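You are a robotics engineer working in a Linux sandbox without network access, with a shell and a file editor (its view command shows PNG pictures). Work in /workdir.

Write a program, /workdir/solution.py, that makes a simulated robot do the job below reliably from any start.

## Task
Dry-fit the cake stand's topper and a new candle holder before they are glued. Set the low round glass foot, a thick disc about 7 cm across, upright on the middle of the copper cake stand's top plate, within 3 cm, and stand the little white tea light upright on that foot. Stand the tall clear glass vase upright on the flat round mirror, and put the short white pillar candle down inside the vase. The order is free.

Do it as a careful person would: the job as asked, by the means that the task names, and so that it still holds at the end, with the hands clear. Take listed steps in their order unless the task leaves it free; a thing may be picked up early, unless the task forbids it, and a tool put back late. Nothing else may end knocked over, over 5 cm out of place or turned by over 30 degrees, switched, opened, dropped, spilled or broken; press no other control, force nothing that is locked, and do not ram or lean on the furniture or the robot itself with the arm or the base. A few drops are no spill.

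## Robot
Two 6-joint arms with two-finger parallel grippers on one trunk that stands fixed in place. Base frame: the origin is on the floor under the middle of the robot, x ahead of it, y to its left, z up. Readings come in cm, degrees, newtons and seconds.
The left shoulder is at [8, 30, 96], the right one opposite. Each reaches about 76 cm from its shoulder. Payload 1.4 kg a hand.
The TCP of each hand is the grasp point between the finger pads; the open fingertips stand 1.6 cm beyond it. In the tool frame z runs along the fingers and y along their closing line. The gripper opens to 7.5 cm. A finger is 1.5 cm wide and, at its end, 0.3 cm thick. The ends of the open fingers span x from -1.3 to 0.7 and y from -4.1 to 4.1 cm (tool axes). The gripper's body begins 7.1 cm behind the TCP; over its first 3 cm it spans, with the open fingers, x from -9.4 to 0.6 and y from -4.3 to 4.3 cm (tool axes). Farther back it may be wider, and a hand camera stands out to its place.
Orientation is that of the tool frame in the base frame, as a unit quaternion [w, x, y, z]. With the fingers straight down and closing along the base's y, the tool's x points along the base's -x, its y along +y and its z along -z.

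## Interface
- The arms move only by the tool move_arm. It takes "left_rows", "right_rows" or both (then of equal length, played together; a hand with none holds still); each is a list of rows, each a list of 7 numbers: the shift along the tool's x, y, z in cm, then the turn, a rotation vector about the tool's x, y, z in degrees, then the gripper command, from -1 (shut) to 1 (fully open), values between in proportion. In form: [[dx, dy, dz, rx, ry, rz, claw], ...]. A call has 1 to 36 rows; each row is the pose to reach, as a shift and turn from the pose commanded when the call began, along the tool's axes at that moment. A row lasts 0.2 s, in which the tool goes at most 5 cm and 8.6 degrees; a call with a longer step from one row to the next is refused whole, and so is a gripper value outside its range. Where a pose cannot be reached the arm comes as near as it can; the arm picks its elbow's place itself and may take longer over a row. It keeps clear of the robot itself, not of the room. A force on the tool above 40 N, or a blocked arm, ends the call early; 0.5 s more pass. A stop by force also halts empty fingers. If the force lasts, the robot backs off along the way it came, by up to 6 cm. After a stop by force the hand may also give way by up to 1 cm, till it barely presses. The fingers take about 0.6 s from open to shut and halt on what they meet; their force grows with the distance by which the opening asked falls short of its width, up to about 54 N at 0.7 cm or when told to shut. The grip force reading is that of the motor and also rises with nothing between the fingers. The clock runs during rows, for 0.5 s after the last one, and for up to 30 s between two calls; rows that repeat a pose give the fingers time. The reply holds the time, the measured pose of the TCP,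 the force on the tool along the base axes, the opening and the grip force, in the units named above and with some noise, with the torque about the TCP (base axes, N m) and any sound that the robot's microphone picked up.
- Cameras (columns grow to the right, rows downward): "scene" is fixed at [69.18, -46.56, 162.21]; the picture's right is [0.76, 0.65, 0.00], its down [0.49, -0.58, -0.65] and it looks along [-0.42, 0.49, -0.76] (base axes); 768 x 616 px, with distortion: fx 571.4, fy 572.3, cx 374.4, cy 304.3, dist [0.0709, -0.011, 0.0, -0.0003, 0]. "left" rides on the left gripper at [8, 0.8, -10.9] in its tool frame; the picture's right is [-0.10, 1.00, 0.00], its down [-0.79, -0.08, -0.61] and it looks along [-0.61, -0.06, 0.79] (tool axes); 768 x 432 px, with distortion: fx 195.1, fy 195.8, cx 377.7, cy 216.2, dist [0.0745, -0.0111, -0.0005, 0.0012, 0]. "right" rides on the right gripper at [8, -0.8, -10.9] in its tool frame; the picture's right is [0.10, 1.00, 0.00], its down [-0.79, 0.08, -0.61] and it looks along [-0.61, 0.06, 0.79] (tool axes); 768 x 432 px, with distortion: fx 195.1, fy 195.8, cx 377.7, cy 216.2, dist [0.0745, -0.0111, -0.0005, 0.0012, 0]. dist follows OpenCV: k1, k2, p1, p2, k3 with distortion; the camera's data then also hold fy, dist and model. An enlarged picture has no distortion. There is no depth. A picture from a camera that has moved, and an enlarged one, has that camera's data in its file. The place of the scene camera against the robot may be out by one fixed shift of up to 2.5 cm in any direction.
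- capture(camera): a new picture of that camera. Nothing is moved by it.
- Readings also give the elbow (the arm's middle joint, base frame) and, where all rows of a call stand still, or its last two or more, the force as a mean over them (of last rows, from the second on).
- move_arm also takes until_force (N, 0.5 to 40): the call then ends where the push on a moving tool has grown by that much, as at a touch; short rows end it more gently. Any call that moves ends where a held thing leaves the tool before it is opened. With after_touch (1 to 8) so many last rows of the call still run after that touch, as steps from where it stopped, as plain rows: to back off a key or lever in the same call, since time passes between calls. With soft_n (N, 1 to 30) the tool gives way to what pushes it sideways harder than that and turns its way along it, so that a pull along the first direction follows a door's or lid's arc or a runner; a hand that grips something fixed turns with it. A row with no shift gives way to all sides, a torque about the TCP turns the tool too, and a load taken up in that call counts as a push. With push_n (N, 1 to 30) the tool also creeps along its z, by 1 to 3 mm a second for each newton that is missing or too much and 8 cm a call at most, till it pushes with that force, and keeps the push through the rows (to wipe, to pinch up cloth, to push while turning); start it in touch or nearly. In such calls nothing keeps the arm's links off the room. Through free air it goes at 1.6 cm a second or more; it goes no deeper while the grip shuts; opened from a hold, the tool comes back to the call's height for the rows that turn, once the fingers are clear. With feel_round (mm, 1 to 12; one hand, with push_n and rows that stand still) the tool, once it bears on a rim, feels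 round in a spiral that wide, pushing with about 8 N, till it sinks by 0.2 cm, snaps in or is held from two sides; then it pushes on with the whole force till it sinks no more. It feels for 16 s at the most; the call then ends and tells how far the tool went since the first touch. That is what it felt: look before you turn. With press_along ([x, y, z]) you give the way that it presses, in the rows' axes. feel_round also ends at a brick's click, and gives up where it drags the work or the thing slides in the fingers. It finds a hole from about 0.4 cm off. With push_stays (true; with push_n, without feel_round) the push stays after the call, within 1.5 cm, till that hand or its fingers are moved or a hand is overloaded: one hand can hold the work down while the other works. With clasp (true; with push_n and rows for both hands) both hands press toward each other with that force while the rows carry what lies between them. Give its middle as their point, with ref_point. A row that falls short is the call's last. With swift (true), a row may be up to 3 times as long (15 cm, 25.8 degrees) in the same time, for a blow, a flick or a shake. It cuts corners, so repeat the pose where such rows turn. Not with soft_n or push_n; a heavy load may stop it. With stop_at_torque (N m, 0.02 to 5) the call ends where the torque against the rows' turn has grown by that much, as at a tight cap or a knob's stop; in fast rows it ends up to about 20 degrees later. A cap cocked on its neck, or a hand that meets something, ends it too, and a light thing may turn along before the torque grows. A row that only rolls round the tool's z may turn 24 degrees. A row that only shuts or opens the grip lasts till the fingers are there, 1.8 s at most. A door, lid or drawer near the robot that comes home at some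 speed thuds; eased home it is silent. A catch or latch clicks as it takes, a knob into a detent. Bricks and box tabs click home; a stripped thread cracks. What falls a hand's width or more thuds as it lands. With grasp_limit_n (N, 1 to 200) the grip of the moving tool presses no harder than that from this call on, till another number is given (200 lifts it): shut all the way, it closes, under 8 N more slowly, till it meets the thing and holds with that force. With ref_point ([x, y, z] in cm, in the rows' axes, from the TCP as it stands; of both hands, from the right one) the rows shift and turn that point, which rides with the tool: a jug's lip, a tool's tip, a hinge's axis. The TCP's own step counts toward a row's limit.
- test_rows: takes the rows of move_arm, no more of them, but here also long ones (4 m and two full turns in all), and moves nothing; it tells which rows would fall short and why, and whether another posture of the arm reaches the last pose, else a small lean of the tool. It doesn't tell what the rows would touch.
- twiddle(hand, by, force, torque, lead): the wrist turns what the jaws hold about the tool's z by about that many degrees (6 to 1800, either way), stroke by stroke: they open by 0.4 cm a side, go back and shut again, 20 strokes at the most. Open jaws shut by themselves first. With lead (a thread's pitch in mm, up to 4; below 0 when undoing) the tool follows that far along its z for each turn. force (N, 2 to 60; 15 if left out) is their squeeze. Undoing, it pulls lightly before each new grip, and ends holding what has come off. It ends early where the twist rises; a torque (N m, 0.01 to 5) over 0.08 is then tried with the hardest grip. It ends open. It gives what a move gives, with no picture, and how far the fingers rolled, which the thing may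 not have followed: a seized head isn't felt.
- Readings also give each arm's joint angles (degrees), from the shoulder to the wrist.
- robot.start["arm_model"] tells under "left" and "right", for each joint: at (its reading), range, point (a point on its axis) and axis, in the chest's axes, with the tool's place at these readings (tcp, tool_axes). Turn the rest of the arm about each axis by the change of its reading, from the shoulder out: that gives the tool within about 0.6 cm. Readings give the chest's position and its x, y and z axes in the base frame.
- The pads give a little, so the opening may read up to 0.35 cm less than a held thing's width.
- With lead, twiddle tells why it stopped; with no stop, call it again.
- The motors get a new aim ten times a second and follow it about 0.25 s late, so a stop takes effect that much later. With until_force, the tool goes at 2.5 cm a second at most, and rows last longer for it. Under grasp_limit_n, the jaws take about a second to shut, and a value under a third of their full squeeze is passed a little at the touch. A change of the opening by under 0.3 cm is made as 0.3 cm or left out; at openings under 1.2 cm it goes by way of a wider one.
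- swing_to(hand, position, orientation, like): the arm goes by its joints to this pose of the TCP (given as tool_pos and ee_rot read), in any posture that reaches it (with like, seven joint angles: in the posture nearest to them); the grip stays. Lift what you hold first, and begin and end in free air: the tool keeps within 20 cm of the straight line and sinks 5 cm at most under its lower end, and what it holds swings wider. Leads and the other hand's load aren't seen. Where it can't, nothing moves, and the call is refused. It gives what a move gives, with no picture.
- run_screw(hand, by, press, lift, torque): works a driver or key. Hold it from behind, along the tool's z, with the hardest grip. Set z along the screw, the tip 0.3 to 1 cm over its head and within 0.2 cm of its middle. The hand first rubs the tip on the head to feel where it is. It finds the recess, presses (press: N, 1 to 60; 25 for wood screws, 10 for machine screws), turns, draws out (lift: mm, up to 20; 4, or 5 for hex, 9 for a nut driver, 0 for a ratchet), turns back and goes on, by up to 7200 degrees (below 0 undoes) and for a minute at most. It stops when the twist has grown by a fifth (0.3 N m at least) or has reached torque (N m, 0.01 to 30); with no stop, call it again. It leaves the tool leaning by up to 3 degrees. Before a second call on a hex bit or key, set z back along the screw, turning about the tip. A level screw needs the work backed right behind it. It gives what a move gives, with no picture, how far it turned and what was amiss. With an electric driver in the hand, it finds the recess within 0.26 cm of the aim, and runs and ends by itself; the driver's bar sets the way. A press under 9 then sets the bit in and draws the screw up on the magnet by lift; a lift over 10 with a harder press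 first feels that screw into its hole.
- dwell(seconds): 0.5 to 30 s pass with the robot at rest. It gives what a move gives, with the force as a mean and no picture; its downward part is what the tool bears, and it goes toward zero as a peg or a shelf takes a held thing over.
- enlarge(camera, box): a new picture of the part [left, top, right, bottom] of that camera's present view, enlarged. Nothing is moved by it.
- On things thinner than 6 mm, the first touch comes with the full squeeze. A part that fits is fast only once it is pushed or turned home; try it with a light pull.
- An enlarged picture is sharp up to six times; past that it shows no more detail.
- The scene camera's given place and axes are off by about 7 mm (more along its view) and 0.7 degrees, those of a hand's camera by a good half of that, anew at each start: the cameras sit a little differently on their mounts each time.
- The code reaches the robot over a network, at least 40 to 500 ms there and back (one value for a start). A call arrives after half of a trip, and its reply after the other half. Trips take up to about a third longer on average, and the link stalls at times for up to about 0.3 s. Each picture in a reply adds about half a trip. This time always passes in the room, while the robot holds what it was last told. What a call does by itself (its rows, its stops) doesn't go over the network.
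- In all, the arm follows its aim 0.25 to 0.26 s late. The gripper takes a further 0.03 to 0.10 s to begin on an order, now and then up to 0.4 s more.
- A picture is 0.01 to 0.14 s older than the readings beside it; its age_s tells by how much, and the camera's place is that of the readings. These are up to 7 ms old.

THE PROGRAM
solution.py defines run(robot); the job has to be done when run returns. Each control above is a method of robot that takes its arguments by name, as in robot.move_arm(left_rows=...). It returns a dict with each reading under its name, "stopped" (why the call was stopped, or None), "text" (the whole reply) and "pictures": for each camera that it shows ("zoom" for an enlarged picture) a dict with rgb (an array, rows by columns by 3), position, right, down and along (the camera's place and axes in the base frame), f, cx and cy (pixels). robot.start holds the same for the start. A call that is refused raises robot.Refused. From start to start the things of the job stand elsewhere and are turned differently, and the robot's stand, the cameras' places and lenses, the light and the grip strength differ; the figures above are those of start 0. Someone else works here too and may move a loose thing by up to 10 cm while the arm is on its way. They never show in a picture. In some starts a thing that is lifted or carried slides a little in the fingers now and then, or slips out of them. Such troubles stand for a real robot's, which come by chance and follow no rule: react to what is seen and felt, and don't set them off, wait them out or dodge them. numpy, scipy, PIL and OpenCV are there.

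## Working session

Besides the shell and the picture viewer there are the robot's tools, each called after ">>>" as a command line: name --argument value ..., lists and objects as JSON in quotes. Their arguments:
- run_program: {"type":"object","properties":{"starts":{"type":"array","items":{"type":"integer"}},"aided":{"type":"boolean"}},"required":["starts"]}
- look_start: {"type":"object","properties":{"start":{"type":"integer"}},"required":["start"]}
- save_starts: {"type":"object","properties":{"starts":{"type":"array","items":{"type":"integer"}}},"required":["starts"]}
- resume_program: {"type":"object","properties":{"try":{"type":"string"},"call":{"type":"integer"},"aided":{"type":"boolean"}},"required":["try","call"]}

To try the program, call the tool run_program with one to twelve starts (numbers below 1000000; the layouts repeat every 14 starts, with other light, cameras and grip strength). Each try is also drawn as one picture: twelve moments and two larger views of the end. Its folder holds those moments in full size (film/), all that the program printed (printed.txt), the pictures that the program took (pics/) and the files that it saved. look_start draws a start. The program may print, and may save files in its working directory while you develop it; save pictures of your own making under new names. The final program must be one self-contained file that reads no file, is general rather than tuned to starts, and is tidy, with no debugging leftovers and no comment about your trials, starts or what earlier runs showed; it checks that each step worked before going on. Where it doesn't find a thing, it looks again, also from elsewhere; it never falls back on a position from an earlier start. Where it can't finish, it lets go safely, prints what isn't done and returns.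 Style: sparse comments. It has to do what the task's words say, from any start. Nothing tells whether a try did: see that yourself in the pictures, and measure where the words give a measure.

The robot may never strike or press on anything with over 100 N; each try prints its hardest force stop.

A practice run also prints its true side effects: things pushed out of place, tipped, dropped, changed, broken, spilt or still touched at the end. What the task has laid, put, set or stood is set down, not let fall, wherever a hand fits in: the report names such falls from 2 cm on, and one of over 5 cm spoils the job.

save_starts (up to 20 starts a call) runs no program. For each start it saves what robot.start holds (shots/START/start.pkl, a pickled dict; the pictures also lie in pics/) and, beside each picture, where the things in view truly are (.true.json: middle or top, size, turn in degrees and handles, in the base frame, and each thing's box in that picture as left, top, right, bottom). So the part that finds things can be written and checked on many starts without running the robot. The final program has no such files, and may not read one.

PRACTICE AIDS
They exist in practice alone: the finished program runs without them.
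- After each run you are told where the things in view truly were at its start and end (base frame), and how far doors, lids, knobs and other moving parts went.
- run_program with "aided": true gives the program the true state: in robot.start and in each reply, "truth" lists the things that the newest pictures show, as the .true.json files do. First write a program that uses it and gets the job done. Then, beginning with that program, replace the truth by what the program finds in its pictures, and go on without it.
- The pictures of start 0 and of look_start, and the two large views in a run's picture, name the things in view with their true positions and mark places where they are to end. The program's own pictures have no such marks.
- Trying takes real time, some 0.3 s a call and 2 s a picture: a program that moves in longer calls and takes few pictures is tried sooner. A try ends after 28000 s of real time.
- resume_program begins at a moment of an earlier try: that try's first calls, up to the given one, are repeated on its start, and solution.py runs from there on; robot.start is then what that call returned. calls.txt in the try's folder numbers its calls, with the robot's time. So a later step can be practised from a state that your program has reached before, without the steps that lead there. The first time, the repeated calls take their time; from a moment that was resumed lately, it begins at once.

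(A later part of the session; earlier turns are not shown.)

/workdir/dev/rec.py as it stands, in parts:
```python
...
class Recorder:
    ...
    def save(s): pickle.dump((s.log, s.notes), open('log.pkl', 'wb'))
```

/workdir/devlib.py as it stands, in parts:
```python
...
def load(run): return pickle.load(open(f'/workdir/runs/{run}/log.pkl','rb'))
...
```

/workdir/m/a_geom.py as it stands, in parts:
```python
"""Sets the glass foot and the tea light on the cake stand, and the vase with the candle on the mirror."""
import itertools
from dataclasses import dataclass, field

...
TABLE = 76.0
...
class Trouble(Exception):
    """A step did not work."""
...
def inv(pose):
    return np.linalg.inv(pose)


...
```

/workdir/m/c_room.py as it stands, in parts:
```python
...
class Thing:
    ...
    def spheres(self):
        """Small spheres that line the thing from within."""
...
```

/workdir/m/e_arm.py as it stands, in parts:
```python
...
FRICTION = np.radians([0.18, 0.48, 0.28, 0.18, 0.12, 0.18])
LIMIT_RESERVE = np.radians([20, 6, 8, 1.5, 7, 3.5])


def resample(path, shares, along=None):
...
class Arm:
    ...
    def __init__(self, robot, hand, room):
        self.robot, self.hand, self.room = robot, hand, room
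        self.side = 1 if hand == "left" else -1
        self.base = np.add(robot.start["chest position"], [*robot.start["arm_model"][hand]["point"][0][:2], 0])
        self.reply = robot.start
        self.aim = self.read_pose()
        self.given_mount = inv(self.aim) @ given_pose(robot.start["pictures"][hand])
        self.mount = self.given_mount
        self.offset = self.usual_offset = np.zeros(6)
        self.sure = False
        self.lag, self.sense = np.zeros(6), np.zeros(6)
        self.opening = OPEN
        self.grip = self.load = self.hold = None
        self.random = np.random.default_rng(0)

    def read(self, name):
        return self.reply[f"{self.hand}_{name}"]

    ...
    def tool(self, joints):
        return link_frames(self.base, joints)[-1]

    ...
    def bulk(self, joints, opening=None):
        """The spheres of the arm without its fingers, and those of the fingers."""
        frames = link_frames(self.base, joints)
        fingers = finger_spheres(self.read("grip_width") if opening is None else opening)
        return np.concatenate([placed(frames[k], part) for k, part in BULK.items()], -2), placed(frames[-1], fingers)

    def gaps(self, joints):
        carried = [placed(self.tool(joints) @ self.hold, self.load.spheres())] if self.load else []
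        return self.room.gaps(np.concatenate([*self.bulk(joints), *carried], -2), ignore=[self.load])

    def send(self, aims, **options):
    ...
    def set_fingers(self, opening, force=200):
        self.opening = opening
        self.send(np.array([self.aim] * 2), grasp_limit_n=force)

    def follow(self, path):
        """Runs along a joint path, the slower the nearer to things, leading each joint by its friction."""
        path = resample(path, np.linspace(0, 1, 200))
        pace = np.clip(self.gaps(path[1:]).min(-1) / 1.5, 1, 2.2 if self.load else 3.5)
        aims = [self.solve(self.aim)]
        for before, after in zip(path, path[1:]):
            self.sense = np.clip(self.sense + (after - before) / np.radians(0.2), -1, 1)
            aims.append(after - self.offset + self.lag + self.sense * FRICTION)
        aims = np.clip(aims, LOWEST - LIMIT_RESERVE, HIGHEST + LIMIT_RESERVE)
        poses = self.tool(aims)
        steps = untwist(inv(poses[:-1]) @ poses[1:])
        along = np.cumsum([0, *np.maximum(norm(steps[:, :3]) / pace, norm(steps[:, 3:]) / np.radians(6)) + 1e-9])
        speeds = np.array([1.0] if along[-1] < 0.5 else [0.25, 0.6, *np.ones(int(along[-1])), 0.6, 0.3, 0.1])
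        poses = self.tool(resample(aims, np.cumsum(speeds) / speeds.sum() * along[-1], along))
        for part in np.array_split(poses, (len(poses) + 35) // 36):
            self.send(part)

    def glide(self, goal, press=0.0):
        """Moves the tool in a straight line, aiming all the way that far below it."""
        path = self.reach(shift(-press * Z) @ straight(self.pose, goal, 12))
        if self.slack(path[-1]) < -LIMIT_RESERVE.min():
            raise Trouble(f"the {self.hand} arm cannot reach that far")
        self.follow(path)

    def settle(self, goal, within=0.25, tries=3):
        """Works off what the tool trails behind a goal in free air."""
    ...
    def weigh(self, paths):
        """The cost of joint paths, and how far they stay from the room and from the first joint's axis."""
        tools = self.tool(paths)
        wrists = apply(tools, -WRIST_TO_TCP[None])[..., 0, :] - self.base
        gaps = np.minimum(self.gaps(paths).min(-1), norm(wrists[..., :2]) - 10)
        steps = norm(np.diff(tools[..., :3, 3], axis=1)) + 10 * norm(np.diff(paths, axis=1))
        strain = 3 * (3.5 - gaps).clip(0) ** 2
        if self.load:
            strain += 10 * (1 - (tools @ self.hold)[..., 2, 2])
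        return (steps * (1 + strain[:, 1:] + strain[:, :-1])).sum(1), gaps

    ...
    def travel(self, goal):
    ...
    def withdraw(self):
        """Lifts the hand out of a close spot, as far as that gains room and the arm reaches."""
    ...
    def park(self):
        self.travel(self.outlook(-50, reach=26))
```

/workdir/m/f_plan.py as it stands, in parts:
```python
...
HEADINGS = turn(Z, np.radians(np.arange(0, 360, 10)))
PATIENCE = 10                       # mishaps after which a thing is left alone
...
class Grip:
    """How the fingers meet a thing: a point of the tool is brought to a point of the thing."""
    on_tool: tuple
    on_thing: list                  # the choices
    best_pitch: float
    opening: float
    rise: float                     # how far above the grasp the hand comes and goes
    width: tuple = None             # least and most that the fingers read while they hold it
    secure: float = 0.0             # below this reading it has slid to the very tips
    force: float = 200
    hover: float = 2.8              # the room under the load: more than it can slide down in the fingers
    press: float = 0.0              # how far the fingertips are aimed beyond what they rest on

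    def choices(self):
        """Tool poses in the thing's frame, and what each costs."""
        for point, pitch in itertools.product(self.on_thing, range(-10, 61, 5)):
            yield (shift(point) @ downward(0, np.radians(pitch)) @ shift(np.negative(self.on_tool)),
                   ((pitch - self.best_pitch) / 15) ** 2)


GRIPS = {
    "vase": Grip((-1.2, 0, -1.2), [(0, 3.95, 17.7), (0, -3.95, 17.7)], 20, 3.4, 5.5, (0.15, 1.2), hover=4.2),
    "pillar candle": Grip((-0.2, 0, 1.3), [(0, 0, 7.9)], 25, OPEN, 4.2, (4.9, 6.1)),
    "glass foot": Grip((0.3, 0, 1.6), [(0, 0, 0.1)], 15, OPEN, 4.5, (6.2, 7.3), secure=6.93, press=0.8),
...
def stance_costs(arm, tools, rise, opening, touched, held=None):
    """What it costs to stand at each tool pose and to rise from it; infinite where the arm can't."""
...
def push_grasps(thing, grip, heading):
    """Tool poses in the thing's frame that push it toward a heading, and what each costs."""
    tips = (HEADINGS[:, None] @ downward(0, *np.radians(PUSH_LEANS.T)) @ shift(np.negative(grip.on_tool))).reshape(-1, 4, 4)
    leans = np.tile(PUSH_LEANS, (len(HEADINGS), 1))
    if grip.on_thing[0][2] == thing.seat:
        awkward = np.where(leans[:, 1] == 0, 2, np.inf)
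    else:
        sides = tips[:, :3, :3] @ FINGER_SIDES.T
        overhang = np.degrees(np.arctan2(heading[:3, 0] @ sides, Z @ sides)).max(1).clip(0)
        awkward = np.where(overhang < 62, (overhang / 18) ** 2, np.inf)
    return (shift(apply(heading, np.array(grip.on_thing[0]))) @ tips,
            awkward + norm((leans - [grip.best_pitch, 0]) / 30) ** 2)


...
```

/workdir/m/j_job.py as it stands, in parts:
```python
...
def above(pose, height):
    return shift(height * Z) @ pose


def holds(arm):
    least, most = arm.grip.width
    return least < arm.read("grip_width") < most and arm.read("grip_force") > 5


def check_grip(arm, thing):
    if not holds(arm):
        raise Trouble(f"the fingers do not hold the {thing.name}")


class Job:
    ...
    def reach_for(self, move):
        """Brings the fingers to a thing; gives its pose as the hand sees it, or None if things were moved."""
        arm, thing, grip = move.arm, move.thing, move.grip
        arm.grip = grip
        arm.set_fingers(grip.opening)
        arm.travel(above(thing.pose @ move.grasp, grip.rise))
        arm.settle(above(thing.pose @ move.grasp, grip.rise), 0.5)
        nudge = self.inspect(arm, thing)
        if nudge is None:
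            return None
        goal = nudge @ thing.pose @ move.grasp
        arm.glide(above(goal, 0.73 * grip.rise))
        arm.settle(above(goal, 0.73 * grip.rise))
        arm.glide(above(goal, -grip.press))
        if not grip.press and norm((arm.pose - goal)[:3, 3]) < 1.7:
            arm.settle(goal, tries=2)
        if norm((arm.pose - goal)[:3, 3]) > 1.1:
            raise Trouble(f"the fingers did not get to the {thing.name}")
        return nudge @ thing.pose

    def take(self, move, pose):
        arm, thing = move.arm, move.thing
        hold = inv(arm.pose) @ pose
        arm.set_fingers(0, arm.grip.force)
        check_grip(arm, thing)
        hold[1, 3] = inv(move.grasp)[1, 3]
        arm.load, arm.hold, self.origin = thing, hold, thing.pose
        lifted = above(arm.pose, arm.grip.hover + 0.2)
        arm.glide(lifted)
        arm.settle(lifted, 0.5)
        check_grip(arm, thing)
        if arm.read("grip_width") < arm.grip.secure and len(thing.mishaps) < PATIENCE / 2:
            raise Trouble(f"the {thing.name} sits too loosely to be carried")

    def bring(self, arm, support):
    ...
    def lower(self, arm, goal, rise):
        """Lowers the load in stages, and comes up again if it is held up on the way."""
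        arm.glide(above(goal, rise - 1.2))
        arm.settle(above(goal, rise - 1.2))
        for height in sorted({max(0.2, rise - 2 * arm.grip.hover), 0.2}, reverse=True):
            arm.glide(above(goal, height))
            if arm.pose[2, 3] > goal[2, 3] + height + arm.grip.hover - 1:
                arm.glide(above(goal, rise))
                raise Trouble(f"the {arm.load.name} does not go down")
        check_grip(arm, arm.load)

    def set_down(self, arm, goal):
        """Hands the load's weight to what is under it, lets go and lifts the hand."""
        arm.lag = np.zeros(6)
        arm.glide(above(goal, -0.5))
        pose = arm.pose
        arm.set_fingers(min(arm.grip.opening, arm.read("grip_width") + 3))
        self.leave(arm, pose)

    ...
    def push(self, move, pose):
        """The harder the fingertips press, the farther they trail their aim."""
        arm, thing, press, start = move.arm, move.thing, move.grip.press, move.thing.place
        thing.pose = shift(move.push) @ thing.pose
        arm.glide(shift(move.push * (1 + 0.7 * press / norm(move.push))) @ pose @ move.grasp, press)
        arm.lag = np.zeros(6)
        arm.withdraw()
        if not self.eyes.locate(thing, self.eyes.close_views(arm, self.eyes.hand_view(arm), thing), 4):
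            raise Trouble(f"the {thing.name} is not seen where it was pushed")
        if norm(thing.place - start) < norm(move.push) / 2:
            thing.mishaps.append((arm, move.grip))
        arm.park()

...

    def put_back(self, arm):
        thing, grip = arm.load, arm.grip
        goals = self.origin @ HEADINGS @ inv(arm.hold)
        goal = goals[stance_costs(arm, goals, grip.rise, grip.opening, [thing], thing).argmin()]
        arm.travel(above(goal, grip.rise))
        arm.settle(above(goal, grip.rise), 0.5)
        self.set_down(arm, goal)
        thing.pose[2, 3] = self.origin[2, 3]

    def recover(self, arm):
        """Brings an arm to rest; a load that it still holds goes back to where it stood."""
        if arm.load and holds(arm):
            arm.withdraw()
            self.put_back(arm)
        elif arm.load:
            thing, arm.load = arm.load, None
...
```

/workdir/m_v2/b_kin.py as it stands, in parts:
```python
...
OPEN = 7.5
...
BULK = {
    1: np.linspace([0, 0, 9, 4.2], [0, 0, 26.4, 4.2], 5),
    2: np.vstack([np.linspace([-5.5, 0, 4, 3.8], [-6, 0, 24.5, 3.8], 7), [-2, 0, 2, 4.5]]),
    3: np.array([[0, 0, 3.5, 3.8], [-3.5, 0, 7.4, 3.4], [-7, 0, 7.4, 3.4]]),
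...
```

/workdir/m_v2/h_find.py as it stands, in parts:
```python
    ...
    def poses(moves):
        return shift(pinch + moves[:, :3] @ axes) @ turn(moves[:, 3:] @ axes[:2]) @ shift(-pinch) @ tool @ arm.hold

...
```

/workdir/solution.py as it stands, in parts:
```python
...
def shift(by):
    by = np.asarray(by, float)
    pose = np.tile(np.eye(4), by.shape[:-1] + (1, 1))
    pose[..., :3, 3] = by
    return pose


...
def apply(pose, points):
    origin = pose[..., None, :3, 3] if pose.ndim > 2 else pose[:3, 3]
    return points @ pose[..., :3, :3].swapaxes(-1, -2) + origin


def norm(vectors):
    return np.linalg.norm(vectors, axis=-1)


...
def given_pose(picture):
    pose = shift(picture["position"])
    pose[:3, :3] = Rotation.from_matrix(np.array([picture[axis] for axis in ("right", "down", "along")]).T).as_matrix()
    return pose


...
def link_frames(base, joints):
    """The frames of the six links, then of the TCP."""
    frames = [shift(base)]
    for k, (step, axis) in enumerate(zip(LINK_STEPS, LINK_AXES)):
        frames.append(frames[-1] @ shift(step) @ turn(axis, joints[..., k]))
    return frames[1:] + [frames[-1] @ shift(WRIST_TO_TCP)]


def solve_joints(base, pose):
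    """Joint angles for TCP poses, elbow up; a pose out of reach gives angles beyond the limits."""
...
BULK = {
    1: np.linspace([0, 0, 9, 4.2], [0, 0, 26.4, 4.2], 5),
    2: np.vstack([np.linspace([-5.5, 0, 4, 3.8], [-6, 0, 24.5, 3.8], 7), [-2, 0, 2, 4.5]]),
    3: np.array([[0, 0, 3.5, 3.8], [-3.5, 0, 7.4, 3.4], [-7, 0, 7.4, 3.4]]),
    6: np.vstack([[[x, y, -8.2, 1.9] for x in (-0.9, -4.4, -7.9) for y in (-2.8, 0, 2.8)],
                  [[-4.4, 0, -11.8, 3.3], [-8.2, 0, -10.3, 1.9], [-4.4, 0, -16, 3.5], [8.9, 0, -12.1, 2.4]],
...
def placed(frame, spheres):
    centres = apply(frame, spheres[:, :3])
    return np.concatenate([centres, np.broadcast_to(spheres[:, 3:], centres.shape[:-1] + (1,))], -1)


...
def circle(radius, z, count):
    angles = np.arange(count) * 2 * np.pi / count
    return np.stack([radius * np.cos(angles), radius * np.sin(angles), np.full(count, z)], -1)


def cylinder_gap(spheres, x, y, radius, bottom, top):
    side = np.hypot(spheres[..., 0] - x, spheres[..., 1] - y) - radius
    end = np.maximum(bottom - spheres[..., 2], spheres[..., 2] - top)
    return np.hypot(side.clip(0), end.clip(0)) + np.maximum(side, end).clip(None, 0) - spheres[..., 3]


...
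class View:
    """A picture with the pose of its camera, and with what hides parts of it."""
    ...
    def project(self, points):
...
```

```bash
cd /workdir && grep -h -o -H -E "hold vase.*" runs/*/trace.txt | sed -E 's/runs.//; s/.trace.txt//; s/  +/ /g' | cut -c1-170 | tail -42; grep -E "TROUBLE" runs/*/trace.txt | grep -i -E "left the tool|do not hold" | sed -E 's/runs.//; s/.trace.txt//; s/  +/ /g; s/the commanded pose is now the measured one//' | cut -c1-200
```

```text
022_start11:hold vase True [-0.57 0.09 -0.94 3.55 0.25 0. ] 0.19 at [ 49.1 -29.6 80.04] tilt 2.3 true [ 48.6 -29.2 78.8] 2 w 0.51
022_start11:hold vase True [-0. 0.09 -0.4 -0.38 -0.02 -0. ] 0.16 at [ 39.05 -10.44 79.66] tilt 0.5 true [ 38.8 -10.7 78.1] 0 w 0.51
022_start2:hold vase True [-0.01 0.05 0.02 0.36 0.98 0. ] 0.14 at [ 47.25 -24.7 78.45] tilt 2.3 true [ 47. -24.1 77.2] 1 w 0.48
022_start2:hold vase True [-0.22 -0.03 -0.78 0.57 0.36 -0. ] 0.17 at [42.91 -8.3 79.47] tilt 1.4 true [42.3 -8. 77.3] 1 w 0.48
023_start0:hold vase [ 0.3 -0.96 0.36] [0.25 0.29] at [43.34 -8.31 79.05] tilt 4.0 true [42.2 -7.8 78.9] 4 w 0.58
023_start1:hold vase [ 0.3 -0.72 0.55] [0.22 0.39] at [41.97 -8.28 79.17] tilt 3.3 true [42.3 -7.3 79. ] 4 w 0.52
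023_start3:hold vase [ 0.28 -0.91 0.33] [0.21 0.25] at [42.04 -8.22 79.16] tilt 3.6 true [42.3 -7.5 79. ] 4 w 0.55
023_start4:hold vase [ 0.47 -0.78 0.4 ] [0.29 0.38] at [ 39.71 -11.42 79.19] tilt 3.0 true [ 39. -10.9 79. ] 3 w 0.55
024_start10:hold vase [ 0.28 -0.82 0.38] [0.11 0.24] at [42.53 -9.13 78.97] tilt 2.8 true [42.3 -7.8 78.7] 4 w 0.56
024_start12:hold vase [ 0.29 -0.87 0.41] [0.21 0.26] at [42.7 -8.87 79.11] tilt 3.4 true [42.4 -7.8 78.9] 4 w 0.52
024_start13:hold vase [ 0.3 -0.96 1.17] [0.14 0.28] at [ 45.05 -12.24 79.91] tilt 3.0 true [ 45.8 -11. 79. ] 3 w 0.56
024_start5:hold vase [-0.18 0.6 0.57] [0.35 0.38] at [ 45.57 -10.69 79.22] tilt 2.6 true [ 46.8 -11. 79.1] 3 w 0.56
024_start6:hold vase [ 0.41 -0.77 0.42] [0.23 0.33] at [43.36 -7.46 79.66] tilt 3.6 true [42.6 -7.5 79.6] 4 w 0.58
024_start7:hold vase [-0.45 0.61 0.25] [0.35 0.16] at [49.41 0.95 79.09] tilt 2.7 true [49.4 -0.2 79. ] 3 w 0.58
024_start8:hold vase [-0.76 -0.07 0.38] [0.3 0.25] at [ 45.19 -10.16 79.72] tilt 1.9 true [ 45.4 -11. 79.7] 2 w 0.7
025_start9:hold vase [ 0.55 -0.84 0.54] [0.24 0.31] at [ 40.09 -11.14 79.29] tilt 3.6 true [ 39. -11. 79.1] 4 w 0.58
027_start7:hold vase [-0.73 0.55 0.42] [0.34 0.25] at [49.02 0.69 79.41] tilt 3.3 true [49.2 -0.4 79.3] 3 w 0.58
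027_start8:hold vase [-0.5 0.18 0.2 ] [0.31 0.24] at [45.6 -9.92 79.58] tilt 2.0 true [ 45.6 -10.9 79.6] 2 w 0.69
028_start11:hold vase [ 0.32 -0.56 0.19] [0.26 0.28] at [ 39.34 -11.39 79.2 ] tilt 2.9 true [ 38.9 -11. 79.1] 3 w 0.54
028_start3:hold vase [ 0.3 -0.87 0.5 ] [0.19 0.25] at [42.18 -8.18 79.28] tilt 3.6 true [42.4 -7.5 79. ] 4 w 0.56
028_start7:hold vase [-0.25 -0.59 -2.2 ] [0.3 0.3] at [49.76 -0.38 76.27] tilt 2.2 true [49.6 -0.8 76.2] 3 w 0.44
028_start7:hold vase [ 0.6 -0.45 0.44] [0.28 0.37] at [47.86 8.64 79.78] tilt 3.2 true [47.2 8.1 79.6] 4 w 0.58
028_start7:hold vase [0.04 0.87 0.45] [0.05 0.35] at [46.86 10.06 79.48] tilt 3.5 true [46.5 8.8 79.1] 4 w 0.5
028_start8:hold vase [-0.47 0.24 0.21] [0.31 0.26] at [45.29 -9.84 79.42] tilt 1.7 true [ 45.4 -10.7 79.4] 2 w 0.67
029_start3:hold vase [ 0.18 -0.96 0.64] [0.22 0.09] at [41.86 -8.29 81.01] tilt 3.5 true [42.1 -7.6 80.6] 4 w 0.55
029_start7:hold vase [ 0.72 -0.51 0.16] [0.23 0.32] at [50.3 -0.27 80.69] tilt 2.8 true [49.6 -0.6 80.5] 3 w 0.56
038_start103:hold vase [ 0.01 -0.96 0.5 ] [0.23 0.27] at [ 45.28 -11.54 80.75] tilt 2.9 true [ 46.5 -10.8 80.5] 3 w 0.54
038_start7:hold vase [-0.22 -0.42 -0.63] [0.21 0.09] at [49.25 0.22 79.41] tilt 2.2 true [49.3 -0.2 77.4] 2 w 0.43
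038_start7:hold vase [ 0.07 -0.42 0.33] [0.21 0.31] at [49.93 0.07 80.83] tilt 1.3 true [49.5 -0.4 80.6] 2 w 0.62
041_start2:hold vase [-1.26 0.07 -0.03] [0.32 0.19] at [42.08 -8.18 80.29] tilt 4.1 true [41.8 -7.8 80.2] 4 w 0.5
041_start7:hold vase [-0.19 0.75 0.57] [0.3 0.28] at [49.55 1.13 80.86] tilt 3.4 true [49.4 -0.1 80.7] 4 w 0.53
047_start112:hold vase [ 0.33 -0.85 0.34] [0.21 0.28] at [43.39 -8.38 80.49] tilt 3.9 true None None w 0.57
047_start113:hold vase [ 0.52 -0.79 0.34] [0.25 0.28] at [42.09 -8.79 80.63] tilt 3.8 true None None w 0.49
047_start114:hold vase [-0.92 0.09 -0.32] [0.3 0.23] at [42.33 -8.12 80.33] tilt 2.6 true None None w 0.51
047_start116:hold vase [ 0.23 -0.87 0.32] [0.28 0.35] at [ 38.83 -11.72 80.34] tilt 3.0 true None None w 0.53
047_start117:hold vase [-0.53 0.6 0.41] [0.32 0.43] at [ 45.15 -10.57 80.72] tilt 2.7 true None None w 0.52
047_start117:hold vase [-0.54 0.62 0.4 ] [0.28 0.41] at [ 43.94 -10.12 80.6 ] tilt 2.7 true None None w 0.52
047_start118:hold vase [ 0.22 -0.87 0.36] [0.24 0.28] at [43.08 -7.9 80.6 ] tilt 3.6 true None None w 0.58
015_start2:[112] TROUBLE the fingers do not hold the glass foot | None
019_start2:[100] TROUBLE the left arm was stopped | stopped in row 10 (left hand): the held thing left the tool; 
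022_start11:[211] TROUBLE the left arm was stopped | stopped in row 5 (left hand): the held thing left the tool; 
023_start0:[219] TROUBLE the right arm was stopped | stopped in row 7 (right hand): the held thing left the tool;  290.4 ('pillar candle', [60.4, -8.8, 81.0], 6)
024_start6:[96] TROUBLE the left arm was stopped | stopped in row 1 (left hand): the held thing left the tool;  145.5 ('glass foot', [50.3, 9.1, 77.2], 0)
024_start7:[295] TROUBLE the left arm was stopped | stopped in row 7 (left hand): the held thing left the tool;  329.1 ('pillar candle', [69.6, 0.4, 80.7], 0)
027_start7:[100] TROUBLE the left arm was stopped | stopped in row 5 (left hand): the held thing left the tool;  111.2 ('glass foot', [64.0, 19.4, 77.2], 0)
027_start7:[180] TROUBLE the fingers do not hold the glass foot | None 207.5 ('glass foot', [65.7, 20.0, 77.2], 0)
027_start7:[259] TROUBLE the left arm was stopped | stopped in row 1 (left hand): the held thing left the tool;  303.2 ('glass foot', [67.2, 20.4, 77.2], 0)
027_start7:[523] TROUBLE the left arm was stopped | stopped in row 8 (left hand): the held thing left the tool;  620.5 ('pillar candle', [68.7, 3.0, 80.7], 0)
027_start8:[168] TROUBLE the fingers do not hold the glass foot | None 254.4 ('glass foot', [62.0, 12.1, 77.2], 0)
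027_start8:[242] TROUBLE the fingers do not hold the glass foot | None 364.3 ('glass foot', [63.3, 11.7, 77.2], 0)
027_start8:[313] TROUBLE the fingers do not hold the glass foot | None 468.6 ('glass foot', [65.1, 12.4, 77.2], 0)
027_start8:[389] TROUBLE the fingers do not hold the glass foot | None 580.1 ('glass foot', [66.9, 12.5, 77.2], 0)
028_start7:[140] TROUBLE the right arm was stopped | stopped in row 12 (right hand): the held thing left the tool;  162.6 ('vase', [50.7, -5.4, 85.0], 0)
029_start7:[146] TROUBLE the left arm was stopped | stopped in row 21 (left hand): the held thing left the tool;  167.1 ('glass foot', [51.1, 32.6, 77.2], 180)
041_start2:[223] TROUBLE the left arm was stopped | stopped in row 20 (left hand): the held thing left the tool;  283.7
041_start7:[117] TROUBLE the right arm was stopped | stopped in row 4 (right hand): the held thing left the tool;  131.9 ('vase', [51.3, -19.5, 85.2], 4)
047_start114:[113] TROUBLE the left arm was stopped | stopped in row 5 (left hand): the held thing left the tool;  130.9
047_start117:[100] TROUBLE the left arm was stopped | stopped in row 12 (left hand): the held thing left the tool;  130.6
047_start118:[112] TROUBLE the left arm was stopped | stopped in row 9 (left hand): the held thing left the tool;  124.7
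047_start118:[194] TROUBLE the left arm was stopped | stopped in row 8 (left hand): the held thing left the tool;  218.7
047_start118:[273] TROUBLE the left arm was stopped | stopped in row 7 (left hand): the held thing left the tool;  309.1
052_start117:[104] TROUBLE the right arm was stopped | stopped in row 8 (right hand): the held thing left the tool;  131.4 ('vase', [39.9, -20.2, 80.1], 90)
```

```bash
cd /workdir && python3 - <<'E'
import numpy as np, pickle
from solution import *
np.set_printoptions(linewidth=200, suppress=True, precision=2)
log,notes=pickle.load(open('runs/052_start117/log.pkl','rb'))
st=log[0][2]
b=np.add(st["chest position"], [*st["arm_model"]['left']["point"][0][:2], 0]); print(b)
pose=shift([61.77,3.7,83.56]); pose[:3,:3]=Rotation.from_quat(np.roll([0.288, -0.024, 0.957, -0.034],-1)).as_matrix()
q=solve_joints(b,pose); print(np.degrees(q))
fr=link_frames(b,q); print(fr[2][:3,3], fr[-1][:3,3])
for kk in (1,2):
    s=placed(fr[kk],BULK[kk]); print(kk); print(np.c_[s,cylinder_gap(s,41.9,16.8,8.1,97,98.9),cylinder_gap(s,40.9,16.9,8.1,97,98.9)])
E
tail -5 runs/053_start117/calls.txt | cut -c1-200; ls runs/053_start117/film runs/053_start117/pics | head -30
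```

```text
[ 6. 30. 96.]
[-26.6   72.28  26.79  49.06 -11.63 -26.14]
[ 30.27  17.85 104.04] [61.77  3.7  83.56]
1
[[ 15.45  25.27  98.74   4.2   15.47  14.49]
 [ 19.16  23.41 100.06   4.2   11.43  10.44]
 [ 22.86  21.56 101.39   4.2    7.59   6.62]
 [ 26.57  19.7  102.71   4.2    4.22   3.34]
 [ 30.27  17.85 104.04   4.2    2.06   1.54]]
2
[[ 34.58  15.69 108.84   3.8    6.14   6.14]
 [ 37.61  14.17 108.38   3.8    5.68   5.68]
 [ 40.64  12.66 107.92   3.8    5.22   5.22]
 [ 43.67  11.14 107.47   3.8    4.77   4.77]
 [ 46.7    9.62 107.01   3.8    4.33   4.4 ]
 [ 49.73   8.11 106.55   3.8    4.66   5.01]
 [ 52.75   6.59 106.1    3.8    6.1    6.67]
 [ 32.32  16.82 105.7    4.5    2.45   2.31]]
547 724.4 s move_arm
548 726.1 s move_arm
549 728.5 s move_arm
550 728.7 s capture
551 729.0 s enlarge
runs/053_start117/film:
00_0s.png
01_21s.png
02_50s.png
03_116s.png
04_145s.png
05_188s.png
06_238s.png
07_296s.png
08_366s.png
09_506s.png
10_631s.png
11_729s.png

runs/053_start117/pics:
597_scene.json
597_scene.png
598_zoom.json
598_zoom.png
```

View /workdir/runs/053_start117/pics/598_zoom.png

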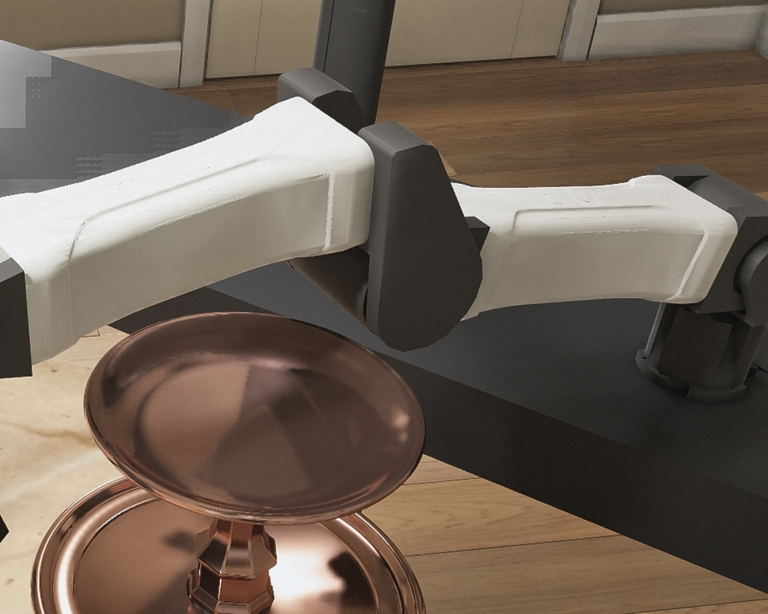

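View /workdir/runs/053_start117/pics/597_scene.png

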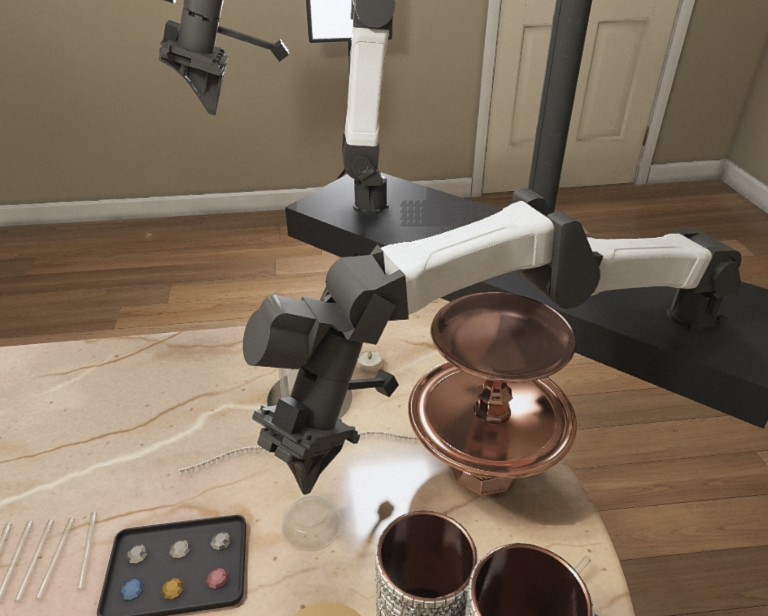

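```bash
cd /workdir && cat > t28.py <<'E'
import numpy as np, json, cv2
from PIL import Image
from solution import *
d=json.load(open('runs/053_start117/pics/598_zoom.json')); print({k:v for k,v in d.items() if k!='rgb'})
d['rgb']=np.array(Image.open('runs/053_start117/pics/598_zoom.png').convert('RGB'))
v=View(d,given_pose(d))
b=np.array([6,30,96.])
pose=shift([61.77,3.7,83.56]); pose[:3,:3]=Rotation.from_quat(np.roll([0.288, -0.024, 0.957, -0.034],-1)).as_matrix()
fr=link_frames(b,solve_joints(b,pose))
im=d['rgb'].copy()
rim=circle(7.85,98.7,40)+[41.9,16.8,0]
off=np.array([0,0])
def draw(P,c): cv2.polylines(im,[(v.project(P)+off).round().astype(np.int32)],True,c,1)
draw(rim,(0,255,0))
for y in (-4.8,4.8):
    c=circle(3.3,0,30); draw(apply(fr[2],np.c_[c[:,0],np.full(30,y),c[:,1]]),(255,0,0))
c=circle(3.0,0,30)
for y in (-3,3): draw(apply(fr[1],np.c_[c[:,0],np.full(30,y),c[:,1]]),(0,0,255))
for k in (1,2):
    for s in placed(fr[k],BULK[k]):
        p=v.project(s[:3]); cv2.circle(im,tuple(p.round().astype(int)),int(s[3]*v.focal[0]/norm(s[:3]-v.eye)),(255,255,0),1)
Image.fromarray(im).save('v/elbow.png')
E
python3 t28.py
```

```text
{'position': [96.2, 39.7, 143.83], 'right': [-0.616, 0.7877, 0.0], 'down': [0.4533, 0.3545, -0.8178], 'along': [-0.6442, -0.5038, -0.5755], 'f': 1528.4, 'cx': -49.2, 'cy': 340.7, 'age_s': 0.11}
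```

View /workdir/v/elbow.png

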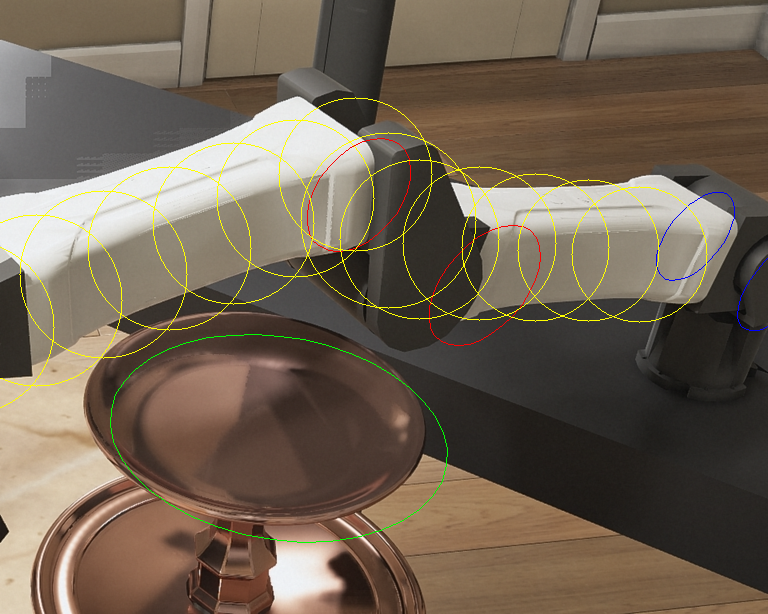

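```bash
cd /workdir && cat t16.py | head -40; timeout 550 python3 t16.py > /tmp/t16_before.txt; cat /tmp/t16_before.txt | cut -c1-200
```

```text
from t6 import *
for n in range(14):
    room,arms=setup(n); out=[]
    while room.undone():
        m=next_move(arms,room); out.append(f'{m.thing.name[-6:]} {m.arm.hand[0] if m.arm else "X"} {m.cost:.1f} p{np.degrees(-np.arcsin(m.grasp[2,0])):.0f}'); m.thing.pose=shift(room.goals[m.thing].top)
    print(n,' | '.join(out))
0 s foot l 3.2 p20 |  light l 0.5 p15 | vase r 0.0 p20 | candle l 1.0 p40
1 s foot l 4.9 p15 |  light l 2.1 p15 | vase r 0.0 p20 | candle r 1.0 p40
2 s foot l 0.6 p20 |  light l 0.0 p15 | vase r 0.0 p20 | candle r 1.0 p40
3 s foot l 11.3 p10 |  light l 0.0 p15 | vase r 0.0 p20 | candle l 0.6 p35
4 s foot l 11.1 p10 |  light l 0.4 p15 | vase r 0.0 p20 | candle r 0.3 p25
5 s foot l 10.8 p25 |  light l 0.1 p20 | vase r 0.4 p25 | candle l 2.0 p45
6 s foot l 10.8 p-10 |  light l 0.0 p15 | vase r 0.0 p20 | candle l 1.4 p40
7 vase r 0.1 p25 | s foot l 10.0 p35 |  light l 0.1 p20 | candle l 5.1 p55
8 s foot l 11.2 p30 |  light l 0.1 p20 | vase r 1.4 p35 | candle l 2.1 p45
9 s foot l 5.5 p20 |  light l 0.0 p15 | vase r 0.0 p20 | candle r 0.2 p25
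10 s foot l 8.7 p35 |  light l 0.0 p15 | vase r 0.0 p20 | candle r 0.8 p35
11 s foot l 2.4 p10 |  light l 0.0 p15 | vase r 0.0 p20 | candle l 0.7 p35
12 s foot l 9.2 p15 |  light l 0.5 p15 | vase r 0.0 p20 | candle l 0.6 p35
13 s foot l 11.6 p25 |  light l 3.3 p20 | vase r 0.0 p20 | candle l 3.9 p50
```

```bash
cd /workdir && cp -r m m_v3 && python3 - <<'E'
import re
def sub(f,a,b):
    s=open(f).read(); assert s.count(a)==1,(f,a,s.count(a)); open(f,'w').write(s.replace(a,b))
sub('m/b_kin.py',"""    1: np.linspace([0, 0, 9, 4.2], [0, 0, 26.4, 4.2], 5),
""","""    1: np.vstack([np.linspace([0, 0, 9, 4.2], [0, 0, 22, 4.2], 4), [[0, y, 26.4, 5.2] for y in (-1.8, 1.8)]]),
""")
E
python3 build.py; timeout 550 python3 t16.py | cut -c1-200; cat t6.py | head -30
```

```text
0 s foot l 3.2 p20 |  light l 0.5 p15 | vase r 0.0 p20 | candle l 1.0 p40
1 s foot l 4.9 p15 |  light l 2.1 p15 | vase r 0.0 p20 | candle r 1.0 p40
2 s foot l 0.7 p20 |  light l 0.0 p15 | vase r 0.0 p20 | candle r 1.0 p40
3 s foot l 11.3 p10 |  light l 0.0 p15 | vase r 0.0 p20 | candle l 0.6 p35
4 s foot l 11.1 p10 |  light l 0.4 p15 | vase r 0.0 p20 | candle r 0.3 p25
5 s foot l 10.8 p25 |  light l 0.1 p20 | vase r 0.4 p25 | candle l 2.0 p45
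6 s foot l 10.8 p-10 |  light l 0.0 p15 | vase r 0.0 p20 | candle l 1.4 p40
7 vase r 0.1 p25 | s foot l 10.0 p35 |  light l 0.1 p20 | candle l 5.1 p55
8 s foot l 11.2 p30 |  light l 0.1 p20 | vase r 1.4 p35 | candle l 2.1 p45
9 s foot l 5.5 p20 |  light l 0.0 p15 | vase r 0.0 p20 | candle r 0.2 p25
10 s foot l 9.7 p35 |  light l 0.0 p15 | vase r 0.0 p20 | candle r 0.8 p35
11 s foot l 2.4 p10 |  light l 0.0 p15 | vase r 0.0 p20 | candle l 0.7 p35
12 s foot l 9.2 p15 |  light l 0.5 p15 | vase r 0.0 p20 | candle l 0.6 p35
13 s foot l 11.6 p25 |  light l 3.3 p20 | vase r 0.0 p20 | candle l 3.9 p50
from devlib import *
from j_job import *
import time
def setup(n):
    room=Room(); L=layout(n); rob=Stub(n)
    for k,v in NAMES.items(): t=getattr(room,k); t.pose=shift([*L[v][:2],76]); t.missing=False
    for t,k in zip(room.things[:3],OTHERS): t.pose=shift(other(n,k)); t.missing=False
    return room,[Arm(rob,h,room) for h in HANDS]
def free(room,t,p): return all(norm(p-o.place)>t.radius+o.bulk[0][0]+0.3 for o in room.things if o is not t)
if __name__=='__main__':
  for n in map(int,sys.argv[2:]):
    room,arms=setup(n); t=getattr(room,sys.argv[1]); p0=t.place.copy()
    if t is room.foot: room.vase.pose=shift(room.mirror.top); room.candle.pose=shift(room.vase.top)
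    if t is room.light: room.foot.pose=shift(room.stand.top)
    if t is room.candle: room.vase.pose=shift(room.mirror.top)
    print(n,p0,'stand',room.stand.place-p0,'short',room.things[0].place-p0)
    for dx in np.arange(10,-11,-2.5):
        s=''
        for dy in np.arange(10,-11,-2.5):
            p=p0+[dx,dy,0]
            if np.hypot(dx,dy)>10.1: s+='    '
            elif not free(room,t,p): s+='   #'
            else:
                t.pose=shift(p); m=best_move(arms,t); s+='   X' if m.cost==np.inf else '%3.0f%s'%(m.cost,m.arm.hand[0])
        print(s)
```

```bash
cd /workdir && cat > t29.py <<'E'
import pickle,glob,sys
for f in sorted(glob.glob('runs/0[2-5]*/log.pkl')):
    try: log,_=pickle.load(open(f,'rb'))
    except Exception: continue
    if f<'runs/023': continue
    for h in ('left','right'):
        seq=[]
        for n,k,r in log:
            if n!='move_arm' or h+'_rows' not in k: continue
            w,F=r[h+'_grip_width'],r[h+'_grip_force']
            if 0.15<w<1.2 and F>20: seq.append(int(round(w*100)))
            elif seq: print(f[5:-8],h[0],*seq); seq=[]
E
python3 t29.py | cut -c1-150 | tail -45
```

```text
023_start0 r 58 58 58 58 58 58 58 58 58
023_start1 r 52 52 52 52 52 52 52
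023_start3 r 55 55 55 55 55 55 55 55 55
023_start4 r 56 55 55 55 55 55 55 55
024_start10 r 59 59 59 56 56 56 56 56
024_start12 r 52 52 52 52 52 52 52 52 52
024_start13 r 56 56 56 56 56 56 56
024_start5 r 56 56 56 56 56 56 56
024_start6 r 59 59 59 59 59 58 58 58 58 58 58 58
024_start7 r 58 58 58 58 58 58 58 58 58 58
024_start8 r 71 70 70 70 70 70 70 70 70
025_start9 r 58 58 58 58 58 58 58
027_start7 r 58 58 58 58 58 58 58 58 58
027_start8 r 70 70 69 69 69 69 69 69 69 69
028_start11 r 54 54 54 54 54 54 54 54
028_start3 r 56 56 56 56 56 56 56 56 56
028_start7 l 50 50 50 50 50 50 50 50
028_start7 r 58 53 49 44 44
028_start7 r 58 58 58 58 58 58 58 58 58 58
028_start8 r 67 67 67 67 67 67 67 67 67 67
029_start3 r 55 55 55 55 55 55 55 55 55
029_start7 r 58 58 58 58 56 56 56 56 56 56 56
038_start103 r 58 54 54 54 54 54 54
038_start7 r 58 43 43 43 43 43 43 43 42 42 42
038_start7 r 62 62 62 62 62 61 62 61
041_start2 r 56 56 56 56 50 50 50 50
041_start7 r 56 56 56
041_start7 r 53 53 53 53 53 53 53 53
047_start112 r 57 57 57 57 57 57 57 57 57
047_start113 r 49 49 49 49 49 49 49 49 49
047_start114 r 53 53 53 51 51 51 51
047_start116 r 53 53 53 53 53 53 53
047_start117 r 52 52 52 52 52 52 52
047_start117 r 52 52 52 52 52 52 52 52
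047_start118 r 58 58 58 58 58 58 58 58 58
052_start117 r 56 54 54 54
```

```bash
cd /workdir && python3 - <<'E'
def sub(f,a,b):
    s=open(f).read(); assert s.count(a)==1,(f,a,s.count(a)); open(f,'w').write(s.replace(a,b))
f='m/e_arm.py'
sub(f,"""        self.grip = self.load = self.hold = None
""","""        self.grip = self.load = self.hold = None
        self.firm = 0.0             # the least reading of the fingers with which the load is carried on
""")
sub(f,"""        carried = [placed(self.tool(joints) @ self.hold, self.load.spheres())] if self.load else []
        return self.room.gaps(np.concatenate([*self.bulk(joints), *carried], -2), ignore=[self.load])
""","""        \"\"\"The room around each sphere of the arm and its load; the table is far enough from a load that hovers.\"\"\"
        gaps = [self.room.gaps(np.concatenate(self.bulk(joints), -2), [self.load])]
        if self.load:
            carried = placed(self.tool(joints) @ self.hold, self.load.spheres())
            gaps.append(self.room.gaps(carried, [self.load, self.room.mirror], TABLE + self.grip.hover - ROOMY))
        return np.concatenate(gaps, -1)

    def carries_low(self):
        return (self.pose @ self.hold)[2, 3] < TABLE + self.grip.hover + 1.5
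""")
sub(f,"""        for part in np.array_split(poses, (len(poses) + 35) // 36):
            self.send(part)
""","""        way = np.cumsum(norm(np.diff(poses[:, :2, 3], axis=0, prepend=self.aim[None, :2, 3])))
        legs = np.arange(len(poses)) // 36 + way // (self.grip.leg if self.load else np.inf)
        for leg in np.unique(legs):
            self.send(poses[legs == leg])
            if self.load and self.read("grip_width") < self.firm and self.carries_low():
                raise Trouble(f"the {self.load.name} sits too loosely to be carried")
""")
sub(f,"strain = 3 * (3.5 - gaps).clip(0) ** 2","strain = 3 * (ROOMY - gaps).clip(0) ** 2")
sub(f,"""LIMIT_RESERVE = np.radians([20, 6, 8, 1.5, 7, 3.5])
""","""LIMIT_RESERVE = np.radians([20, 6, 8, 1.5, 7, 3.5])
ROOMY = 3.5                         # the gap that a route tries to keep
""")
f='m/f_plan.py'
sub(f,"""    secure: float = 0.0             # below this reading it has slid to the very tips
    force: float = 200
    hover: float = 2.8              # the room under the load: more than it can slide down in the fingers
""","""    secure: float = 0.0             # below this reading it has slid to the very tips,
    give: float = np.inf            # and so it has when the reading falls by this much
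    force: float = 200
    hover: float = 2.8              # the room under the load
    leg: float = np.inf             # how far it is carried between two checks of the grip
""")
sub(f,"""GRIPS = {
    "vase": Grip((-1.2, 0, -1.2), [(0, 3.95, 17.7), (0, -3.95, 17.7)], 20, 3.4, 5.5, (0.15, 1.2), hover=4.2),
""","""# The vase hovers lower than the fingers reach into it, and goes by legs too short to pull it over.
GRIPS = {
    "vase": Grip((-1.2, 0, -1.2), [(0, 3.95, 17.7), (0, -3.95, 17.7)], 20, 3.4, 5.5, (0.15, 1.2),
                 give=0.045, hover=2.2, leg=4),
""")
sub(f,"awkward = np.where(leans[:, 1] == 0, 2, np.inf)","awkward = np.where((leans[:, 0] <= 30) & (leans[:, 1] == 0), 2, np.inf)")
f='m/j_job.py'
sub(f,"""        arm.load, arm.hold, self.origin = thing, hold, thing.pose
        lifted = above(arm.pose, arm.grip.hover + 0.2)
        arm.glide(lifted)
        arm.settle(lifted, 0.5)
        check_grip(arm, thing)
        if arm.read("grip_width") < arm.grip.secure and len(thing.mishaps) < PATIENCE / 2:
            raise Trouble(f"the {thing.name} sits too loosely to be carried")
""","""        arm.load, arm.hold, self.origin = thing, hold, thing.pose
        arm.firm = max(grip.secure, arm.read("grip_width") - grip.give) if len(thing.mishaps) < PATIENCE / 2 else 0
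        lifted = above(arm.pose, grip.hover + 0.2)
        arm.glide(lifted)
        arm.settle(lifted, 0.5)
        check_grip(arm, thing)
""")
sub(f,"""        arm, thing = move.arm, move.thing
        hold = inv(arm.pose) @ pose
        arm.set_fingers(0, arm.grip.force)
""","""        arm, thing, grip = move.arm, move.thing, move.grip
        hold = inv(arm.pose) @ pose
        arm.set_fingers(0, grip.force)
""")
sub(f,"""        for height in sorted({max(0.2, rise - 2 * arm.grip.hover), 0.2}, reverse=True):
            arm.glide(above(goal, height))
            if arm.pose[2, 3] > goal[2, 3] + height + arm.grip.hover - 1:
""","""        for height in sorted({max(0.2, rise - 5.6), 0.2}, reverse=True):
            arm.glide(above(goal, height))
            if arm.pose[2, 3] > goal[2, 3] + height + 1.8:
""")
sub(f,"""        arm.lag = np.zeros(6)
        arm.glide(above(goal, -0.5))
""","""        arm.lag, arm.firm = np.zeros(6), 0
        arm.glide(above(goal, -0.5))
""")
sub(f,"""    def put_back(self, arm):
        thing, grip = arm.load, arm.grip
        goals = self.origin @ HEADINGS @ inv(arm.hold)
        goal = goals[stance_costs(arm, goals, grip.rise, grip.opening, [thing], thing).argmin()]
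        arm.travel(above(goal, grip.rise))
        arm.settle(above(goal, grip.rise), 0.5)
        self.set_down(arm, goal)
        thing.pose[2, 3] = self.origin[2, 3]

    def recover(self, arm):
        \"\"\"Brings an arm to rest; a load that it still holds goes back to where it stood.\"\"\"
        if arm.load and holds(arm):
            arm.withdraw()
            self.put_back(arm)
""","""    def put_away(self, arm):
        \"\"\"Sets the load down right there while it is low over the table, else where it stood.\"\"\"
        thing, grip, level = arm.load, arm.grip, TABLE
        goal = above(arm.pose, level - (arm.pose @ arm.hold)[2, 3])
        if not arm.carries_low():
            arm.firm = 0
            arm.withdraw()
            goals, level = self.origin @ HEADINGS @ inv(arm.hold), self.origin[2, 3]
            goal = goals[stance_costs(arm, goals, grip.rise, grip.opening, [thing], thing).argmin()]
            arm.travel(above(goal, grip.rise))
            arm.settle(above(goal, grip.rise), 0.5)
        self.set_down(arm, goal)
        thing.pose[2, 3] = level

    def recover(self, arm):
        \"\"\"Brings an arm to rest, with empty fingers.\"\"\"
        if arm.load and holds(arm):
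            self.put_away(arm)
""")
sub(f,"""        arm.withdraw()
        arm.park()
        arm.set_fingers(OPEN)
""","""        with contextlib.suppress(Trouble):
            arm.withdraw()
        arm.park()
        arm.set_fingers(OPEN)
""")
sub('m/a_geom.py',"import itertools\n","import contextlib\nimport itertools\n")
E
python3 build.py; cat t24.py; sed -n 1,40p devlib.py
```

```text
from t6 import *
import time
class Fake(Arm): pass
def fake_send(s,aims,**o): s.rows.append(aims); s.aim=aims[-1]
Arm.send=fake_send
_rp=Arm.read_pose
Arm.read_pose=lambda s: s.aim if hasattr(s,"aim") else _rp(s)
tot=[]
for n in range(14):
  for seed in range(2):
    room,arms=setup(n)
    while room.undone():
        m=next_move(arms,room); th=m.thing; su=room.goals[th]
        if th.name in ('glass foot',) or (len(sys.argv)>1 and th.name=='tea light'):
            arm=m.arm; arm.random=np.random.default_rng(seed); arm.rows=[]; arm.grip=m.grip; arm.opening=0
            arm.aim=above(th.pose@m.grasp,m.grip.hover+.2); arm.load=th; arm.hold=inv(m.grasp)
            c,grasp=best_release(arm,th,su,m.grasp); over=above(*release_poses(su,m.grip,grasp)); P0=arm.aim
            t=time.time(); arm.travel(over); t=time.time()-t
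            T=np.concatenate([P0[None],*arm.rows]); F=T@arm.hold; p=F[:,:3,3]; r=norm((p-room.stand.place)[:,:2])
            h=np.where(r<7,p[:,2]-room.stand.top[2],p[:,2]-76); step=norm(np.diff(p,axis=0)); ex=(h[1:]>6)
            g=arm.gaps(arm.solve(T)).min(-1)
            print(n,th.name[-5:],arm.hand[0],'r0 %.0f'%r[0],'turn %.0f'%np.degrees(norm(untwist(inv(P0)@over)[3:])),'rows',len(T)-1,'exposed',ex.sum(),'len %.0f %.0f'%(step.sum(),step[ex].sum()),'top %.1f'%(p[:,2].max()-room.stand.top[2]),'gap %.1f %.1f %.1f'%(g[0],g.min(),g[-1]),'tilt %.0f'%np.degrees(np.arccos(F[:,2,2].min())),'t %.1f'%t)
            tot.append([len(T)-1,ex.sum(),step[ex].sum(),p[:,2].max()-room.stand.top[2]]); arm.load=None
        th.pose=shift(su.top)
print(np.mean(tot,0))
import sys, json, glob, pickle
sys.path.insert(0,'/workdir/m')
import numpy as np
np.set_printoptions(linewidth=200,suppress=True,precision=2)
def layout(i):
    d={}
    for f in glob.glob(f'/workdir/shots/{i}/pics/*.true.json'):
        j=json.load(open(f)); j=j if isinstance(j,list) else j.get('things',j)
        for x in j: d[x['name']]=np.array(x.get('centre',x.get('top')))
    return d
class Stub:
    def __init__(s,i): s.start=pickle.load(open(f'/workdir/shots/{i}/start.pkl','rb'))
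def load(run): return pickle.load(open(f'/workdir/runs/{run}/log.pkl','rb'))
def cmdtrace(log):
    """(call, hand, commanded joints, measured joints)"""
    from b_kin import solve_joints, shift, turn, Rotation
    def rd(r,h):
        T=shift(r[h+'_tool_pos']); T[:3,:3]=Rotation.from_quat(np.roll(r[h+'_ee_rot'],-1)).as_matrix(); return T
    aim={h:rd(log[0][2],h) for h in ('left','right')}; out=[]
    for i,(n,kw,r) in enumerate(log):
        for h,b in (('left',np.array([6,30,96])),('right',np.array([6,-30,96]))):
            if h+'_rows' in kw:
                w=np.array(kw[h+'_rows'][-1]); aim[h]=aim[h]@shift(w[:3])@turn(np.radians(w[3:6]))
                out.append((i,h,np.degrees(solve_joints(b,aim[h])),np.degrees(solve_joints(b,rd(r,h))),aim[h][:3,3].copy(),r))
                if r['stopped']: aim[h]=rd(r,h)
    return out
def rq(r,h):
    q=np.array(r[h+'_joint angles'])[[0,1,3,4,5,6]]; q[4]-=90
    return q*([-1,1,1,1,-1,-1] if h=='left' else 1)
def mkview(v,pose,cover=()):
    from d_view import View
    return View({'rgb':v[0],'f':v[1][0],'cx':v[2][0],'cy':v[2][1]},pose,cover,small(v[3]) if len(v)>3 else 1)
class Start:
    def __init__(s,log): s.start=log[0][2]
NAMES=dict(stand="cake stand's top plate",mirror='round mirror',foot='glass foot',light='tea light',vase='glass vase',candle='short pillar candle')
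SIZE=dict(stand=(10.2,23),mirror=(6.4,.3),foot=(3.6,2.5),light=(1.9,3.6),vase=(4.1,18),candle=(2.9,9.4))
def cached(n):
    c=pickle.load(open(f'/workdir/cache/{n}.pkl','rb'))
    c['views']=[mkview(*c['scene'])]+[mkview(*s) for s in c['shots']]
    c['hv']={k:mkview(*v[0]) for k,v in c['hover'].items()}
```

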